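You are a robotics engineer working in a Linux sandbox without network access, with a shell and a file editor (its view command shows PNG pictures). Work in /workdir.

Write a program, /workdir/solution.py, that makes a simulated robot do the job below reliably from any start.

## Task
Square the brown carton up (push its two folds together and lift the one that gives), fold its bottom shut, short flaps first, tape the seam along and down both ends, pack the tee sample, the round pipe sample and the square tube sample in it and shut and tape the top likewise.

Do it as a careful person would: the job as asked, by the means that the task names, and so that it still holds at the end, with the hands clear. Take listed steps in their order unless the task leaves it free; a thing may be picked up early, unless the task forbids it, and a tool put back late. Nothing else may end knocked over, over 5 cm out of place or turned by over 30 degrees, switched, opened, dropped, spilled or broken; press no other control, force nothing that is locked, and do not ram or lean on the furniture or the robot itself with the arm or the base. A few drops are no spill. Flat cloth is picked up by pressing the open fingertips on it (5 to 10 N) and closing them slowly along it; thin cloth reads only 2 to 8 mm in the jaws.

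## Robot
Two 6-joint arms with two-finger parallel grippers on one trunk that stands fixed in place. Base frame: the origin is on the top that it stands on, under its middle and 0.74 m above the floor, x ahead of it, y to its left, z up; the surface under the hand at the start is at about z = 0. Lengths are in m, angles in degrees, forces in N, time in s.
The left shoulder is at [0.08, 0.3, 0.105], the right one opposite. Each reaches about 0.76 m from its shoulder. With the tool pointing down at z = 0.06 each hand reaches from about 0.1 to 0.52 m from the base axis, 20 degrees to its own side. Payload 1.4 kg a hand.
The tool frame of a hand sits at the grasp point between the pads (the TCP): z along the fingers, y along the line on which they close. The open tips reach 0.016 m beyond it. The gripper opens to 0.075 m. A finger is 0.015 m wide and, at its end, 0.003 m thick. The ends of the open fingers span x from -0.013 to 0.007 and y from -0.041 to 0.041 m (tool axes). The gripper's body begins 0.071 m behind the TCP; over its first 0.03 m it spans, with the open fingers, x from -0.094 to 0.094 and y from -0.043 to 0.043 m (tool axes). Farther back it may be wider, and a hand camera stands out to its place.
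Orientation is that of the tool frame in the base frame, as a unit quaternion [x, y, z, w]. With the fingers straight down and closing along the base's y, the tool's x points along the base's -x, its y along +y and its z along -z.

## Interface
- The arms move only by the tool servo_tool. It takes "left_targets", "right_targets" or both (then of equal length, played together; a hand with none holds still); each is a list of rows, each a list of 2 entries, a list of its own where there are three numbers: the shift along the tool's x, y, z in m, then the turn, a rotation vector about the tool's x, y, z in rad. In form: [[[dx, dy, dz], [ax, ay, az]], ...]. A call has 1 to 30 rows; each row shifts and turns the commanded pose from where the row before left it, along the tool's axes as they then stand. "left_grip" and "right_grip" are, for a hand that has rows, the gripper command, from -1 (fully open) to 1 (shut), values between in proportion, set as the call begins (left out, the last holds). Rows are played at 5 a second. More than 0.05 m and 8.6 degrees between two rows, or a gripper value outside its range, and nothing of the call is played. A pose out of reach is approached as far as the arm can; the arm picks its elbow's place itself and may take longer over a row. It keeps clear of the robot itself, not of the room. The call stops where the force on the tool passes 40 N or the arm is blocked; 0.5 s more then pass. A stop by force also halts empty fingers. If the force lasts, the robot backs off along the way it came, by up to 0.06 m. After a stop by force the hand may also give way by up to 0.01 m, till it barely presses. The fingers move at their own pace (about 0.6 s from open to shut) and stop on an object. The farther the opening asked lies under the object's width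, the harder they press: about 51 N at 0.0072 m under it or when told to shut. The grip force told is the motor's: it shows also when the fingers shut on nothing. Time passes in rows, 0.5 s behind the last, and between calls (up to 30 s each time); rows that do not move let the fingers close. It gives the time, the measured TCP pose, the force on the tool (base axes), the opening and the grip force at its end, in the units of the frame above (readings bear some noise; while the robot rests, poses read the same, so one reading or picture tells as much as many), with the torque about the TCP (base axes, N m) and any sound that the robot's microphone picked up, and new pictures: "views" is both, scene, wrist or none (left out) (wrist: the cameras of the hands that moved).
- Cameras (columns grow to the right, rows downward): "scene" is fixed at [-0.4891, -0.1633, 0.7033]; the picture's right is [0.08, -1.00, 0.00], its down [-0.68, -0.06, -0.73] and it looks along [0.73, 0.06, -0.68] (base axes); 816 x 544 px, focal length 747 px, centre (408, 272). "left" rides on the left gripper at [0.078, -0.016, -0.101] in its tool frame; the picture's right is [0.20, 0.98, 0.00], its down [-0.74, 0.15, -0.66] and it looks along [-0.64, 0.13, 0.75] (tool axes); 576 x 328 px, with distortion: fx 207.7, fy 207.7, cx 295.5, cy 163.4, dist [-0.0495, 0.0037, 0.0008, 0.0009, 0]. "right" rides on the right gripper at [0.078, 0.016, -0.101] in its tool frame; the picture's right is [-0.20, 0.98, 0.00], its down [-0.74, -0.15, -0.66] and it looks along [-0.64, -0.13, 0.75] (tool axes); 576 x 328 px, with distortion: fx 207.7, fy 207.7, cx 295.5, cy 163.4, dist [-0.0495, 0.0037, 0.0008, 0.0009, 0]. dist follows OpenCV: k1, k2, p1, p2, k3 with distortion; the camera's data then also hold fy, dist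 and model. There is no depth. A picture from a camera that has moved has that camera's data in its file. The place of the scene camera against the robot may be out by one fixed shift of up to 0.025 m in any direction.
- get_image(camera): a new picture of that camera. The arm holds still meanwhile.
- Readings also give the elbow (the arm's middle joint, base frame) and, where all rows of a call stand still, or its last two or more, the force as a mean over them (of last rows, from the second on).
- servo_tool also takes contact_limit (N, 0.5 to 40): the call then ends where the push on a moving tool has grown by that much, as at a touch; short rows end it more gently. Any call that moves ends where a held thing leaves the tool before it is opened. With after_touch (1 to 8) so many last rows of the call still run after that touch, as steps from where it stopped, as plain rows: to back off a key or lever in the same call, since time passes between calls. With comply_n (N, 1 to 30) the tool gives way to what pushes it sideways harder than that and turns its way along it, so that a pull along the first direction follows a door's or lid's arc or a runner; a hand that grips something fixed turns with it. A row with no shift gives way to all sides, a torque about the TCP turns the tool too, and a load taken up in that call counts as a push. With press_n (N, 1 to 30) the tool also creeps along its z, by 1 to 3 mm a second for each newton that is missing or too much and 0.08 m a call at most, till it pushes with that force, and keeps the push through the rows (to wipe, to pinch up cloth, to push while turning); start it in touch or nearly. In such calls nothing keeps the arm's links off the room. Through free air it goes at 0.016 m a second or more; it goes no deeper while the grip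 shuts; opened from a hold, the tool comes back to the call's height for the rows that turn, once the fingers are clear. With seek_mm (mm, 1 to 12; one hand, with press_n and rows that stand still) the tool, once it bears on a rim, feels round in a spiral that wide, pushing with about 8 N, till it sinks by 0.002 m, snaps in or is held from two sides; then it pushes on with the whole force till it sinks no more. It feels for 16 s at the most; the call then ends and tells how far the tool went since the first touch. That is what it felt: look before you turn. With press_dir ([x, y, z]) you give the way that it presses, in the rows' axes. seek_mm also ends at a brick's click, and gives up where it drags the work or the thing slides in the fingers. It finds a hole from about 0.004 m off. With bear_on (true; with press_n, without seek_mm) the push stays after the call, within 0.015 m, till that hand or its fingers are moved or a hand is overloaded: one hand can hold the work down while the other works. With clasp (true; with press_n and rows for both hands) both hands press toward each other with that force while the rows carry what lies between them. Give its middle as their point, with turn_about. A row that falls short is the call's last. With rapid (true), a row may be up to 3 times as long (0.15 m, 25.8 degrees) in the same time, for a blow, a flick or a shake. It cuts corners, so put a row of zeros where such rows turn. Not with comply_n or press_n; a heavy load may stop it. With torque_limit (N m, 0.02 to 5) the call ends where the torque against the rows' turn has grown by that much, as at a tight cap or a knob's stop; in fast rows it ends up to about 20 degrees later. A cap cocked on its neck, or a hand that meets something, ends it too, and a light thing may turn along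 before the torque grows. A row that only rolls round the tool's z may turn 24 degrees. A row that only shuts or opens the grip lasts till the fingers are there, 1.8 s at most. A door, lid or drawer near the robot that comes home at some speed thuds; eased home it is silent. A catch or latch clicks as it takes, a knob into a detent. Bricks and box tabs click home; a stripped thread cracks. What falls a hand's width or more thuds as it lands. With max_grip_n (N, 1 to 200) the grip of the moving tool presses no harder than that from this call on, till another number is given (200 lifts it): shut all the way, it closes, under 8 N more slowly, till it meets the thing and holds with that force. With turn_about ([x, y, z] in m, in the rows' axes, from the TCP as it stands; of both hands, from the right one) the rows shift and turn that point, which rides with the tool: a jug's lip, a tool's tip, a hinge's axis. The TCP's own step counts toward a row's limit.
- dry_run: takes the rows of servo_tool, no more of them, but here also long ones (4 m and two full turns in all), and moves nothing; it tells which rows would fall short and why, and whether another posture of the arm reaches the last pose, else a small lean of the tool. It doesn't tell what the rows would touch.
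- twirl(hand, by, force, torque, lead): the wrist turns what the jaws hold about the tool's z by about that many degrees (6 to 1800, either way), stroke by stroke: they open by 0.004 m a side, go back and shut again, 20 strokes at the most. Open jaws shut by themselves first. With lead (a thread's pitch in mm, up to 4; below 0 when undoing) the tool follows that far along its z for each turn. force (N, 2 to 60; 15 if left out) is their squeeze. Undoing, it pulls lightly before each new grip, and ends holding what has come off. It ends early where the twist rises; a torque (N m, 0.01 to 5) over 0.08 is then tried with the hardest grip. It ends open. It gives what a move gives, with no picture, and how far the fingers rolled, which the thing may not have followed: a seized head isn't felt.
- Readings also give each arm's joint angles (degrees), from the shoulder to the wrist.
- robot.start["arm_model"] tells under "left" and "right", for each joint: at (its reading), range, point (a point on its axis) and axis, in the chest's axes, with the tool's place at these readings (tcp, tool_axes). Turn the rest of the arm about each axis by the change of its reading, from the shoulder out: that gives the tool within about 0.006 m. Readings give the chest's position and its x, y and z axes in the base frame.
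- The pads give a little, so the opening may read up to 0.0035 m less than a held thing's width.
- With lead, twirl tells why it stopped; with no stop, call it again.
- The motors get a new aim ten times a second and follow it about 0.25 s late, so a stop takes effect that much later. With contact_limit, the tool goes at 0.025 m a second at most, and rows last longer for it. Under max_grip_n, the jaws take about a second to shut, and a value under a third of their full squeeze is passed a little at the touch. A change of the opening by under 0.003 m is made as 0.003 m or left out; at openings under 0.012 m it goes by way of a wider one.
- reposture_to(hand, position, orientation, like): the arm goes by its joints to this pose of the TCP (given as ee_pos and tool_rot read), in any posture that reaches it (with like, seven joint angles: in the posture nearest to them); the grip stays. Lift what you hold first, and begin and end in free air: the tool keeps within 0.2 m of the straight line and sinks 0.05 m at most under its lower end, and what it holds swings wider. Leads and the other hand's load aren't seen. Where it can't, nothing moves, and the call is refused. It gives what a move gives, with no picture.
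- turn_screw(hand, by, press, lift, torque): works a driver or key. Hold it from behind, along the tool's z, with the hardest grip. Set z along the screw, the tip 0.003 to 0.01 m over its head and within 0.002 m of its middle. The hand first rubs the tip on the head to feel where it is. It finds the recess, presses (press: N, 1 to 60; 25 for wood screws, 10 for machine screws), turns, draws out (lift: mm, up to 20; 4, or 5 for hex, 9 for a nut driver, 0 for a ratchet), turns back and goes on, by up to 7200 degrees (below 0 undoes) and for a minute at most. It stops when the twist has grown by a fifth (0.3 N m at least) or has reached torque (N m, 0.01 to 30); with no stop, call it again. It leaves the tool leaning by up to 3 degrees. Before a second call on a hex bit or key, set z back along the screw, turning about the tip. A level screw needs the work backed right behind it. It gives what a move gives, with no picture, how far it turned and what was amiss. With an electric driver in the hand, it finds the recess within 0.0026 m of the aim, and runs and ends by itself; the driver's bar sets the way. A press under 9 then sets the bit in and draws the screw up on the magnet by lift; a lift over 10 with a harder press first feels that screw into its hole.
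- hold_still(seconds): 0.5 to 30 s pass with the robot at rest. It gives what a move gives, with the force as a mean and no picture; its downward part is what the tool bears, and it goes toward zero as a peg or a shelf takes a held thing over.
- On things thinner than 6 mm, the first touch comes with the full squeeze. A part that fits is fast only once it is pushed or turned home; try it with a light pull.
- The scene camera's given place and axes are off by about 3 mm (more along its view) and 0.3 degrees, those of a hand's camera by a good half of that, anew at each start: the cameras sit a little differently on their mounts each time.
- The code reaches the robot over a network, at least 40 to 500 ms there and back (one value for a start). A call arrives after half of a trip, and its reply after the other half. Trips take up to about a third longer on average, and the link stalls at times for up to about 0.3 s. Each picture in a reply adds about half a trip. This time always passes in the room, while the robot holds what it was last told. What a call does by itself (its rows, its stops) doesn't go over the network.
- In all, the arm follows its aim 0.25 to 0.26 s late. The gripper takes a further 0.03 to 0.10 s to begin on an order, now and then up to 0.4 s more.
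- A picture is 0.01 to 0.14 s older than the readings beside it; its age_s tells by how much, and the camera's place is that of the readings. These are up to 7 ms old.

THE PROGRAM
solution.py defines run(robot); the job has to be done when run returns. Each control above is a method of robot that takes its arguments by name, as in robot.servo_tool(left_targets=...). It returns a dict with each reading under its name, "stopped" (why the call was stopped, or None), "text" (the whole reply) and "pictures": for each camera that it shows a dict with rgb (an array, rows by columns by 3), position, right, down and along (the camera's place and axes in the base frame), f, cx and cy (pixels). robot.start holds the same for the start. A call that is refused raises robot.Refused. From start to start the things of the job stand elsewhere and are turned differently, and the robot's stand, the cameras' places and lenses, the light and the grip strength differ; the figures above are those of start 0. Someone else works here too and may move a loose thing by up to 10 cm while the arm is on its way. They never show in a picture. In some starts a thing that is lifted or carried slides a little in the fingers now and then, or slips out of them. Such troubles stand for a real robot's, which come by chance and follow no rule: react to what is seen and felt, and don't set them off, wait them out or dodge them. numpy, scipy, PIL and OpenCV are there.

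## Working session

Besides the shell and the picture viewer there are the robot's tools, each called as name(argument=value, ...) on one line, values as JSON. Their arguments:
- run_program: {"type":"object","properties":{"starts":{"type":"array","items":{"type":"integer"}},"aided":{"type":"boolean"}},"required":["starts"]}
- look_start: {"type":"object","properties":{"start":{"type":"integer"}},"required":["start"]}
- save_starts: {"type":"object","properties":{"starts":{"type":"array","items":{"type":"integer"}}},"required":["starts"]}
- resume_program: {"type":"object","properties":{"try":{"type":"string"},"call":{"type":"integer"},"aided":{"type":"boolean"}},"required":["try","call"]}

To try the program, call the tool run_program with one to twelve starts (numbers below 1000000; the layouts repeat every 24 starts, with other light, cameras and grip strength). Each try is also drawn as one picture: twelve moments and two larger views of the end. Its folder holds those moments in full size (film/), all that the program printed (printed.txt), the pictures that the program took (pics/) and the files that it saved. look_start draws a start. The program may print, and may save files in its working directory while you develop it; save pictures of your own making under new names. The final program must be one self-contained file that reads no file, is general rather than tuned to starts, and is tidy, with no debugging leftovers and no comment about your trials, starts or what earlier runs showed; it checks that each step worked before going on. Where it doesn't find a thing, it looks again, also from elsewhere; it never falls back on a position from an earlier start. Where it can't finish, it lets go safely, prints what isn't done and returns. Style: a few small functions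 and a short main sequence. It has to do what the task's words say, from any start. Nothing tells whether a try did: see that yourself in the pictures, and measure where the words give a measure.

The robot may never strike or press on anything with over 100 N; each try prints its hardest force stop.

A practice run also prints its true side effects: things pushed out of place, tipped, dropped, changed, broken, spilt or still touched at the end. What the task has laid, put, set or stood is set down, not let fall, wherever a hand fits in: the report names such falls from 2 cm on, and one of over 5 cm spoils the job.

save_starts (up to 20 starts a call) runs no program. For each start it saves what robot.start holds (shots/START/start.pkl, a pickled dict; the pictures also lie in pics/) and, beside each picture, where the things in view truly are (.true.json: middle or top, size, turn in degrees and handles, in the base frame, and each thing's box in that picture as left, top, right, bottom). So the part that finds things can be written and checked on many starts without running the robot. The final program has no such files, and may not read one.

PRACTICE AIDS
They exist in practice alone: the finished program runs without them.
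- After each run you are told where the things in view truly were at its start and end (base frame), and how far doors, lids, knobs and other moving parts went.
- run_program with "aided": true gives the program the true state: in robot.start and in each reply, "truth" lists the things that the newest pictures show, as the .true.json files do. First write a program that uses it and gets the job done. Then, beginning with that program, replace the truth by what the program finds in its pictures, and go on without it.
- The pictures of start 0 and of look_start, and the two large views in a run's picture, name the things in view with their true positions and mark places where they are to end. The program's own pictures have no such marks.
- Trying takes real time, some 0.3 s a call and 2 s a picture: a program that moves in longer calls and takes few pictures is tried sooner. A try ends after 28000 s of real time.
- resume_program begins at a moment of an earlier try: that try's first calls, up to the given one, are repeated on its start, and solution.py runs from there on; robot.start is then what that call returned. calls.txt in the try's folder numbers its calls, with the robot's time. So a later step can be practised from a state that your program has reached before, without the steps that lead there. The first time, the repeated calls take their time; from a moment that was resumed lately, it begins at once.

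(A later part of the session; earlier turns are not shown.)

```bash
cd /workdir && cat src/g_square.py; cat dev/harness.py; cat dev/j2.py; cat dev/mock.py dev/mock_more.py; cat dev/pr.sh
```

```text
# ---------------------------------------------------------------- squaring the carton up and turning it over

def fold(angle):
    """The fold that rises, in the frame of the lying carton."""
    return V(LONG, 0, WALL) + ry(-angle)[..., 0] * 2 * SHORT


def upright_tip(C, p, tilt, out=28, at=END):
    """Shut fingers with their flat toward -x, the hand leaning toward +x by tilt and toward -y by out."""
    return C @ T(p, ry(tilt) @ rx(out) @ pointing(0, 90, -90)) @ T(-at)


def anchor(C, z=0):
    return tip(C, (-.117, 0, z), -18, 52, -90)


PAW = V(.002, .0375, .016)      # the end of one of the open fingers


def astride(C, angle, up=0, off=0):
    """Open fingers astride the rising fold, one on the roof and one behind the wall."""
    behind = max(0, WALL / np.sin(rad(angle)) - .014 / np.tan(rad(angle))) + off
    return upright_tip(C, fold(angle) + V(behind - .0728, 0, WALL + .001 + up), 14, 18, PAW)


def finger(C, x, y, head, pitch, z=.012):
    return tip(C, V(x, y, z), head, pitch, -90)


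def squaring_room(b, x, y, yaw):
    """How much room the carton has there to rise and lean over, and both hands to work on it."""
    C, loose = flat(x, y, yaw), movable(b)
    swept = np.array([fold(a) * (1, 0, up) + V(-back, y, 0) for a in (2, 30, 60, 90, 115, 142) for up in (.5, 1)
                      for back in np.linspace(0, .22, 5) for y in (-.126, -.06, .126)])
    right = [upright_tip(C, (.28, 0, .03), 28), upright_tip(C, fold(50), -2), astride(C, 90), astride(C, 142)]
    return np.min([clearance(b, xf(C, swept), loose), b.fit(R, right, loose),
                   b.fit(L, [anchor(C @ T(-X * .02), .02), finger(C, -.085, .04, -10, 60)], loose),
                   b.fit(L, [anchor(C)], loose, force=C[..., :3, 0] * 22 - Z * 19) + .015], 0)


def drag(b, goal):
    """Slides the flat carton to the goal under a fingertip of each hand."""
    def room(h, *x):
        return b.fit(h, [finger(C, *x, z) for C in (b.carton.pose, goal) for z in (.01, .05)], ('carton', 'arm'))

    def plan():
        for h, usual in ((L, (-.06, .02, 0, 75)), (R, (.1, .03, 0, 98))):
            spots[h] = choose(lambda *x: room(h, *x), usual, (.04, .06, 40, 23), .02)
        return {h: finger(b.carton.pose, *spots[h], .05) for h in BASE}

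    spots = {}
    approach(b, b.carton, plan, {L: 0, R: 0})
    C = b.carton.pose
    for h in BASE:
        b.goal[h] = b.touch(h, finger(C, *spots[h]))
        b.press(h, -4 * Z)
    paths = {h: [M @ inv(C) @ b.goal[h] for M in line(C, goal, .012, 3)] for h in BASE}
    b.push = {h: [(unit((paths[h][-1] - b.goal[h])[:3, 3]) * 2 - 4 * Z, END)] for h in BASE}
    b.follow(paths, .006, 3)
    b.relax(L, R)
    b.moves({h: shift(b.pose(h), Z * .04) for h in BASE})
    b.carton = see(b, b.carton.but(goal))


def push_folds(b, height):
    """Pushes the two folds of the flat carton together and lifts the right one, which gives."""
    approach(b, b.carton, lambda: {L: anchor(b.carton.pose @ T(-X * .008), .04),
                                   R: upright_tip(b.carton.pose, (.28, 0, .03), 28)}, {L: 0, R: 0})
    C = b.carton.pose
    u = C[:3, 0]
    b.move(L, anchor(C, .02))
    b.settle(L)
    b.goal[L] = b.touch(L, anchor(C, .004))
    b.press(L, -14 * Z)
    z = xf(b.touch(R, upright_tip(C, (.28, 0, 0), 28)), END)[2] + height
    b.move(R, upright_tip(C, (.28, 0, z + .006), 28))
    b.move(R, upright_tip(C, (.27, 0, z), 28))
    b.settle(R)
    b.move(R, upright_tip(C, (.25, 0, z), 28), .005)
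    for angle, force in ((2, 5), (2, 10), (2, 16), (2, 22), (2, 28), (5, 28), (8, 28), (11, 26), (15, 24), (20, 20),
                         (28, 16), (38, 12), (50, 9), (62, 7), (76, 5), (90, 4)):
        b.push = {L: [(u * force * .8 - Z * max(14, force * .7), END)],
                  R: [(C[:3, :3] @ unit(V(-LONG, 0, WALL) - fold(angle)) * force, END)]}
        p = fold(angle) - fold(2) + V(.25 + .01 * min(1, (angle - 2) / 30), 0, z)
        b.play({R: line(b.goal[R], upright_tip(C, p, np.clip(32 - .6 * angle, -3, 28)), .006), L: [b.goal[L]] * 2})
    b.hold(20)
    b.relax(R)
    b.play({R: [upright_tip(C, fold(a) + V(.0003 * (90 - a), 0, 0), -3) for a in range(86, 14, -4)]})
    b.nudge(R, u * .02 + Z * .03)
    b.relax(L)
    b.nudge(L, Z * .03 - u * .01)
    b.carton = see(b, *[b.carton.but(angle=a) for a in (40, 25, 55, 2)])


def lean_over(b, angle):
    """Leans the half open carton over to the other side and holds it there, so that it springs back to square."""
    approach(b, b.carton, lambda: {L: anchor(b.carton.pose @ T(-X * .008), .03),
                                   R: astride(b.carton.pose, b.carton.x[3], .035, .015)}, {L: 0, R: .075})
    C, now = b.carton.pose, b.carton.x[3]
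    u = C[:3, 0]

    def lean(steps):
        for a, along, down in steps:
            if a > now:
                b.push[R] = [(-u * along, PAW * (1, -1, 1)), (-Z * down, PAW)]
                b.move(R, astride(C, a, .003 * (not down)), .008)
                b.say(f'lean{a:.0f}', R, L)

    b.goal[L] = b.touch(L, anchor(C, .004))
    b.press(L, u * 3 - Z * 6)
    b.move(R, astride(C, now, .004, .012), .008)
    b.settle(R)
    lean([(now + 5, 2, 0), (55, 3, 0), (70, 3, 0), (82, 3, 2), (89, 3, 9), (93, 2, 19)])
    b.relax(L)
    b.nudge(L, (Z - u) * .02)
    note(b, b.carton.but(angle=93))
    withdraw(b, L)
    lean([(102, 0, 16), (115, 0, 9), (130, 0, 5), (angle, 0, 4)])
    b.hold(30)
    b.hold(25)
    b.say('held', R)
    b.relax(R)
    b.play({R: [astride(C, a, .005) for a in np.arange(angle - 4, 76, -4)]})
    b.nudge(R, u * .012 + Z * .008)
    b.carton = see(b, *[b.carton.but(angle=a) for a in (90, 75, 55)])


def square_up(b, place):
    enough = squaring_room(b, *place[:2, 3], yaw_of(place)) - .008
    for height in (.009, .008, .011, .007, .009):
        for _ in range(3):
            if b.carton.x[3] < 12 and (squaring_room(b, *b.carton.x[:3]) < enough
                                       or (V(*dist(b.carton.pose, place)) > (.025, 6)).any()):
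                drag(b, place)
        if b.carton.x[3] < 12:
            push_folds(b, height)
    angle = 142
    for _ in range(3):
        if 12 < b.carton.x[3] < 85:
            lean_over(b, angle)
            angle = min(angle + 92 - b.carton.x[3], 150)
    if not 83 < b.carton.x[3] < 100:
        raise Trouble('the carton is not square')


SIDE = {L: -1, R: 1}


def pin(h, F, off, *angles):
    """A fingertip on an end wall; F lies midway between the two walls."""
    return tip(F, X * SIDE[h] * (LONG + WALL + .001 + off), *angles)


def pin_room(b, h, way, angles, skip):
    """How well a hand that points so fits on the end wall all along the way, with only its tip touching."""
    poses = [pin(h, way[0], .025, *angles)] + [pin(h, F, 0, *angles) for F in way]
    return np.minimum(b.fit(h, poses, skip, force=way[0][..., :3, 0] * -6 * SIDE[h]),
                      skim(h, pointing(*angles), X * SIDE[h]) / 800)


def clasp(b, course, force=6):
    """Holds the carton between a fingertip on each end wall, and takes their middle through the frames of course()."""
    def plan():
        way = course()
        for h, usual in ((L, (0, 20, 0)), (R, (135, 25, 0))):
            angles[h] = choose(lambda *x: pin_room(b, h, way, x, ('carton', 'arm')), usual, (45, 40, 180), .02)
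        print('#pins', {h: (I(a), round(float(pin_room(b, h, way, a, ('carton', 'arm'))), 3)) for h, a in angles.items()})
        return {h: pin(h, way[0], .025, *angles[h]) for h in BASE}

    angles = {}
    approach(b, b.carton, plan, {L: 0, R: 0})
    way = course()
    b.moves({h: pin(h, way[0], .015, *angles[h]) for h in BASE})
    b.settle(L, R)
    b.moves({h: pin(h, way[0], 0, *angles[h]) for h in BASE}, .008)
    for F, G in zip([way[0]] + way, way):
        b.push = {h: [(-SIDE[h] * G[:3, 0] * force, END)] for h in BASE}
        b.play({h: [pin(h, M, 0, *angles[h]) for M in line(F, G, .008, 2) + [G] * 2] for h in BASE})
        b.say('pin', L, R)
        if norm(xf(b.pose(L), END) - xf(b.pose(R), END)) < 2 * LONG - .02:
            break
    b.relax(L, R)
    b.hold(2)
    b.moves({h: pin(h, G, .025, *angles[h]) for h in BASE}, .008)


def slide(b, goal):
    """Slides the standing carton to the goal."""
    for _ in range(3):
        if dist(b.carton.pose, goal)[0] > .015 or dist(b.carton.pose, goal)[1] > 4:
            height = max(b.carton.height - .02, .07)
            clasp(b, lambda: [shift(M, Z * height) for M in (b.carton.pose, goal)], 4)
            b.carton = see(b, b.carton.but(goal))


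def turning_place(b):
    """Where the lying carton has room, and the hands can lift it by its end walls."""
    def room(x, y, yaw, *angles):
        C, loose = flat(x, y, yaw), movable(b)
        way = [C @ T((0, -.025, .065)), C @ T((0, .015, .172))]
        return np.min([clearance(b, xf(C, grid(np.linspace(-.114, .114, 7), (-.126, .126), (0, .08, .16))), loose),
                       pin_room(b, L, way, (0, 20, 0), loose), pin_room(b, R, way, angles, loose)], 0)

    return flat(*choose(room, (.27, -.2, -65, 130, 25, 0), (.12, .25, 45, 45, 40, 180), .01)[:3])


def swing(b, place, before, after, lift, guesses):
    """Lifts the carton by a point beside its centre, so that it swings over, and sets it down the other way up.

    before and after tell where that point is across the carton and over the bench."""
    def course():
        F, end = place @ T((0, *before)), place @ T((0, .04, 0)) @ T((0, *after))
        return [b.carton.pose @ T((0, *before)), F, place @ T((0, before[0] + .04, lift)), end]

    clasp(b, course)
    b.carton = see(b, *[guess.but(place @ T((0, .04, 0))) for guess in guesses], b.carton.but(place))

# ---- development harness (not part of the final program)
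import pickle,time,base64,zlib,traceback
np.set_printoptions(precision=4,suppress=True,linewidth=200)
def I(v): return '('+','.join(str(int(round(x))) for x in v)+')'
MM=V(1000,1000,1)
def pack(o):
    if isinstance(o,Thing): return ('THING',type(o).__name__,{k:pack(v) for k,v in o.__dict__.items() if k not in('shapes',)})
    if isinstance(o,dict): return {k:pack(v) for k,v in o.items()}
    if isinstance(o,list): return [pack(v) for v in o]
    if isinstance(o,tuple) and o and isinstance(o[0],Thing): return [pack(v) for v in o]
    return o
def unpack(o):
    if isinstance(o,tuple) and len(o)==3 and isinstance(o[0],str) and o[0]=='THING': t=globals()[o[1]].__new__(globals()[o[1]]);t.__dict__.update(unpack(o[2]));return t
    if isinstance(o,dict): return {k:unpack(v) for k,v in o.items()}
    if isinstance(o,list): return [unpack(v) for v in o]
    return o
class Dev(Job):
    def __init__(s,robot,state=None):
        Job.__init__(s,robot);s.n=0;s.truth={};s._log=[];s._views=[];s._marks={}
        if state: state.pop('r',0);state.pop('seen',0);s.__dict__.update(unpack(state));BASE.update({h:BUILT[h]+s.fix[SLOT[h]+6:][:3] for h in BASE})
        if s.held: s.held=(s.samples.get(s.held[0].name,s.gun),s.held[1])
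        s.note(s.now)
    def note(s,r):
        if 'truth' not in r and 'time' not in r: return
        s._seen={t['name']:t for t in r.get('truth',[]) or []};s.truth.update(s._seen)
    def snap(s):
        d=pack({k:v for k,v in s.__dict__.items() if k not in('robot','now') and not k.startswith('_')})
        d['seen']=s._seen;d['r']={k:v for k,v in s.now.items() if k not in('pictures','truth','text')};return pickle.loads(pickle.dumps(d))
    def mark(s,name): s._marks[name]=s.snap();print(f'== {name} @{s.n} t{s.now["time"]:.0f}',carton_state(s))
    def call(s,control,**a):
        r=Job.call(s,control,**a);s.n+=1;s.note(r)
        msg=[l for l in r.get('text','').split('\n') if 'out of reach' in l or 'stopped' in l or 'sound' in l or 'heard' in l]
        if control=='dry_run' and ('short by' in r['text'] or not hasattr(s,'_dry')): s._dry=1;print('   dry',r['text'][:200].replace('\n',' '));msg=0
        if msg: print(f'   >>#{s.n}',[l[:40]+'..'+l[-110:] if len(l)>160 else l for l in msg])
        s._log.append(pickle.loads(pickle.dumps(dict(n=s.n,seen=s._seen,r={k:v for k,v in s.now.items() if k not in('pictures','truth','text')},goal=s.goal,fix=s.fix,push=s.push))));return r
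    def view(s,name,picture):
        v=Job.view(s,name,picture);v.n=s.n
        if SAVE: s._views.append((s.n,name,dict(picture,rgb=cv2.imencode('.png',picture['rgb'])[1]),dict(s.snap(),bare=0,inland=0)))
        return v
    def play(s,paths,grips=(),**o):
        for h,p in paths.items():
            q,m=ik(h,p)
            if m.min()<0: print('! reach',h,I(q[m.argmin()]),round(m.min(),1),int(m.argmin()),len(p))
            keep=s.load[h];s.load[h]=keep[:0];c=s.room(h,q,skip=[k for k in s.solids if k not in('leaflet','wall')]+['arm'],tips=.05).min();s.load[h]=keep
            if c<-.005: print(f'! room #{s.n}',h,round(c,3))
        Job.play(s,paths,grips)
    def force(s,h): return np.array(s.now.get(h+'_mean force',s.now[h+'_wrist_force']))
    def say(s,tag,*hs):
        print(f'#{s.n} {tag}',*[f'|{h[0]} p{I(s.pose(h)[:3,3]*1000)} e{I((s.pose(h)-s.goal[h])[:3,3]*1000)} a{I(deg(rotvec(s.pose(h)[:3,:3]@s.goal[h][:3,:3].T)))} F{I(s.force(h))} g{s.gap(h)*1000:.0f}' for h in hs],carton_state(s))
SAVE=True
def part(b,n): return b._seen.get(('brown carton '+n).strip())
def W(b):
    for k in('left','right','back'):
        t=part(b,k+' wall')
        if t: return 180-t['now'] if k=='back' else t['now']
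    return 90
def cpose(b):
    """true pose of the carton: origin mid of the walls, x to the right wall, y to the top, z to the back wall"""
    w=rad(W(b));s=V(np.cos(w),0,np.sin(w));n=V(s[2],0,-s[0])
    Q={'left wall':(V(-.11,0,0)-n*.002,n),'right wall':(V(.11,0,0)+n*.002,-n),'back wall':(s*.075+V(0,0,.002),V(0,0,-1)),'':(-s*.075-V(0,0,.002),V(0,0,1))};P={k:v[0] for k,v in Q.items()}
    for w,(p,n) in Q.items():
        w=w.split(' ')[0] or 'front'
        for e,k in(('top',1),('bottom',-1)):
            t=part(b,f'{w} {e} flap')
            if t: a=rad(t['now']);P[f'{w} {e} flap']=p+n*.0375*np.sin(a)+V(0,k*((.0465 if w in('left','right') else .0505)+.0375*np.cos(a)),0)
    K=[k for k in P if part(b,k)]
    if len(K)<3: return None
    A=np.array([P[k] for k in K],float);B=np.array([part(b,k)['centre'] for k in K])
    r=Rotation.align_vectors(B-B.mean(0),A-A.mean(0))[0].as_matrix();return T(B.mean(0)-r@A.mean(0),r)
def carton_state(b):
    if 'MOCK' in globals() or not b._seen: return ''
    g=lambda n:(f"{part(b,n)['now']:.0f}" if part(b,n) else '?');o=f'W{W(b):.1f}'
    for e in('bottom','top'):
        f='/'.join(g(f'{w} {e} flap') for w in('left','right','front','back'))
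        if f.strip('-0?/'): o+=' '+e[0].upper()+f
    M=cpose(b)
    if M is not None: o+=f" C{I(M[:3,3]*1000)}{I(Rotation.from_matrix(M[:3,:3]).as_euler('ZYX',degrees=True))}"
    return o
def true_x(b,t):
    if t.name=='carton':
        M=cpose(b)
        if M is None: return None
        w=W(b) if (M[2,2]>.7 or M[2,1]>.7) else 180-W(b)
        p=M[:3,3]-(0 if t.height else M[:3,0]*.075*np.cos(rad(w)));return V(*p[:2],yaw_of(M),w)
    k=[v for n,v in b._seen.items() if t.name in n and not t.name=='carton']
    return V(*k[0]['centre'][:2],k[0].get('yaw',0)) if k else None
_find=find
def find(b,ts,views,*a,**k):
    t0=time.time();ok=t=_find(b,ts,views,*a,**k)
    if not ok: print(f'#{b.n} NOT FOUND {ts[0].name} {len(views)}v');return ok
    x=true_x(b,t)
    if VERB: print(f'#{b.n} find {t.name} {len(views)}v {t.share:.2f} {I(t.x*np.r_[MM,[1]*(len(t.x)-3)]) if t.name=="carton" else I(t.x*MM)}',f'g{ts.index(t)}'*(len(ts)>1),'' if x is None else f'err {I((t.x[:2]-x[:2])*1000)}{I(wrap(t.x[2:len(x)]-x[2:],180))}')
    return ok
VERB=True
def run(robot):
    st=None
    if 'STATES' in globals():
        S=[pickle.loads(zlib.decompress(base64.b64decode(x))) for x in STATES];st=min(S,key=lambda s:abs(s['r']['time']-robot.start['time'])+norm(np.subtract(s['r']['right_ee_pos'],robot.start['right_ee_pos'])))
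    b=Dev(robot,st)
    try: job(b)
    except Trouble as e: print('TROUBLE',e,[f'{f.name}:{f.lineno}' for f in traceback.extract_tb(e.__traceback__)][1:-1])
    except Exception: print(traceback.format_exc())
    b.mark('end');pickle.dump({'log':b._log,'views':b._views,'marks':b._marks},open('log.pkl','wb'));print('\n'+' '*2500)
_identify=identify
def identify(b,p,views):
    _identify(b,p,views);print('#ID',I(p*1000),[(k[:3],round(float(t.share),2),I(t.x*MM)) for k,t in b.samples.items()])
def job(b):
    if 'STATES' not in globals(): survey(b);b.mark('survey')
    loose=('carton','tape gun','arm','others',*b.samples)
    b.gun_home=b.gun.pose
    C=flat(*choose(lambda *x:squaring_room(b,*x),(.25,-.17,-55),(.1,.2,45),.015));S=flat(.31,-.2,-50);print('place',I(C[:2,3]*1000),round(yaw_of(C)))
    P=turning_place(b);print('turn',I(P[:2,3]*1000),round(yaw_of(P)))
    zone=[box(P,(-.2,-.15,0),(.2,.17,1)),box(C,(-.24,-.14,0),(.345,.14,1)),box(S,(-.2,-.15,0),(.25,.15,1)),box(b.carton.pose,(-.11,-.126,0),(.26,.126,1))]
    for t in(b.gun,*b.samples.values()): set_aside(b,t,zone)
    b.mark('clear')
    square_up(b,C);b.mark('square')
    swing(b,P,(-.025,.065),(-.014,.1505),.172,[b.carton.but(angle=180-b.carton.x[3],height=.127)]);b.mark('stood')
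    slide(b,S);b.mark('station')
# kinematic stand-in: catches crashes, reach and self-collision before a real run.  mock.py START[,START..] [v]
import sys,io,contextlib,os,json;os.chdir('/tmp')
G={'__name__':'sol','MOCK':1};exec(open('/workdir/solution.py').read(),G);globals().update({k:v for k,v in G.items() if k!='__name__'})
LAYOUT=pickle.load(open('/workdir/dev/layouts.pkl','rb'))
class Mock:
    class Refused(Exception): pass
    def __init__(s,k):
        s.start=pickle.load(open(f'/workdir/shots/{k%24}/start.pkl','rb'));s.pics=s.start['pictures']
        s.cmd={h:T(s.start[h+'_ee_pos'],Rotation.from_quat(s.start[h+'_tool_rot']).as_matrix()) for h in BASE}
        if 'STATES' in G:
            st=[pickle.loads(zlib.decompress(base64.b64decode(x))) for x in G['STATES']];st=min(st,key=lambda a:norm(a['leaflet'][2]['x'][:2]-LAYOUT[k%24]['leaflet'][:2]));s.cmd=st['sent'];s.start=dict(st['r'],pictures=s.pics)
        s.r=dict(s.start,text='',stopped=None)
    def servo_tool(s,views=None,**a):
        s.r=r=dict(s.r)
        for h in BASE:
            for d,w in a.get(h+'_targets',[]): s.cmd[h]=s.cmd[h]@T(d,rot(w))
            M=s.cmd[h];r[h+'_ee_pos']=M[:3,3];r[h+'_tool_rot']=Rotation.from_matrix(M[:3,:3]).as_quat()
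            if h+'_grip' in a: r[h+'_finger_gap']=.0375*(1-a[h+'_grip'])
        r['time']+=.5+.2*max(len(a.get(h+'_targets',[])) for h in BASE);return r
    def get_image(s,camera): return {'pictures':s.pics}
_leads=Bot.leads
def leads(s,h,path):
    q,a=_leads(s,h,path);c=s.own_room(h,q+a).min()
    if c<-.012: print(f'! guard #{s.n}',h,round(c,3))
    return q,a*0
Mock.dry_run=lambda s,**a:{'text':''}
Bot.leads=leads;Bot.look=lambda s,*c:[];Bot.view=lambda s,*c:None;Dev.view=Bot.view;Dev.snap=lambda s:dict.fromkeys(('n','seen','r','goal','fix','push'))
def touch(s,h,goal,*a,**k): s.move(h,goal);return goal
Bot.touch=touch
def find(b,ts,views,*a,**k):
    t=ts[0]
    if not hasattr(t,'share'): t.x[:3]=LAYOUT[K%24][t.name]
    t.share=1;b.solids[t.name]=t.solids(t.x);return t
G['find']=find
if os.path.exists('/workdir/dev/mock_more.py'): exec(open('/workdir/dev/mock_more.py').read())
for K in eval(sys.argv[1]+','):
    o=io.StringIO();t0=time.time()
    with contextlib.redirect_stdout(o): G['run'](Mock(K))
    print('START',K,f'{time.time()-t0:.0f}s')
    for l in o.getvalue().split('\n'):
        if l.strip() and (l[0] not in '#=' or len(sys.argv)>2): print(' ',l[:200])
def chart(b,views):
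    ly=LAYOUT[K%24];g=ly['tape gun'];sq=abs(g[2]-5)<1;n=V(1,0,0) if sq else V(.707,.707,0);u=V(n[1],-n[0],0);v0=.68 if sq else n[:2]@g[:2]+.535;u0=u[:2]@g[:2]
    b.solids['wall']=[solid(T(),[-n],[-v0+.025])];b.bench=solid(T(),[n,-n,u],[v0,.75-v0,u0+.42]);b.bare=(CELLS@n<v0)&(CELLS@n>v0-.75)&(CELLS@u<u0+.42)
    for k,v in ly.items():
        if 'sample' in k or 'insul' in k: b.bare&=norm(CELLS[...,:2]-v[:2],axis=-1)>.045
    b.bare&=outside(CELLS[...,None,:]+Z*.001,.005,b.obstacles(['clutter']))>0
def find_samples(b,views):
    chart(b,views)
    for k in(Tee,Pipe,Tube): t=k(*LAYOUT[K%24][k.name]);t.share=1;b.samples[t.name]=t;b.solids[t.name]=t.solids(t.x)
G.update(chart=chart,find_samples=find_samples)
_grip=Bot.grip
def grip(s,h,v,**k):
    _grip(s,h,v,**k)
    if v==1 and h==R:
        import inspect;f=inspect.stack()[1].frame.f_locals
        if 'thing' in f: s.now['right_finger_gap']=f.get('width') or f['thing'].width
Bot.grip=grip
#!/bin/bash
# pr.sh RUN [grep pattern]
for d in /workdir/runs/$1*; do echo "--- $(basename $d)"; grep -v '^\s*$' $d/printed.txt | grep -E "${2:-.}" | cut -c1-${W:-190}; done
```

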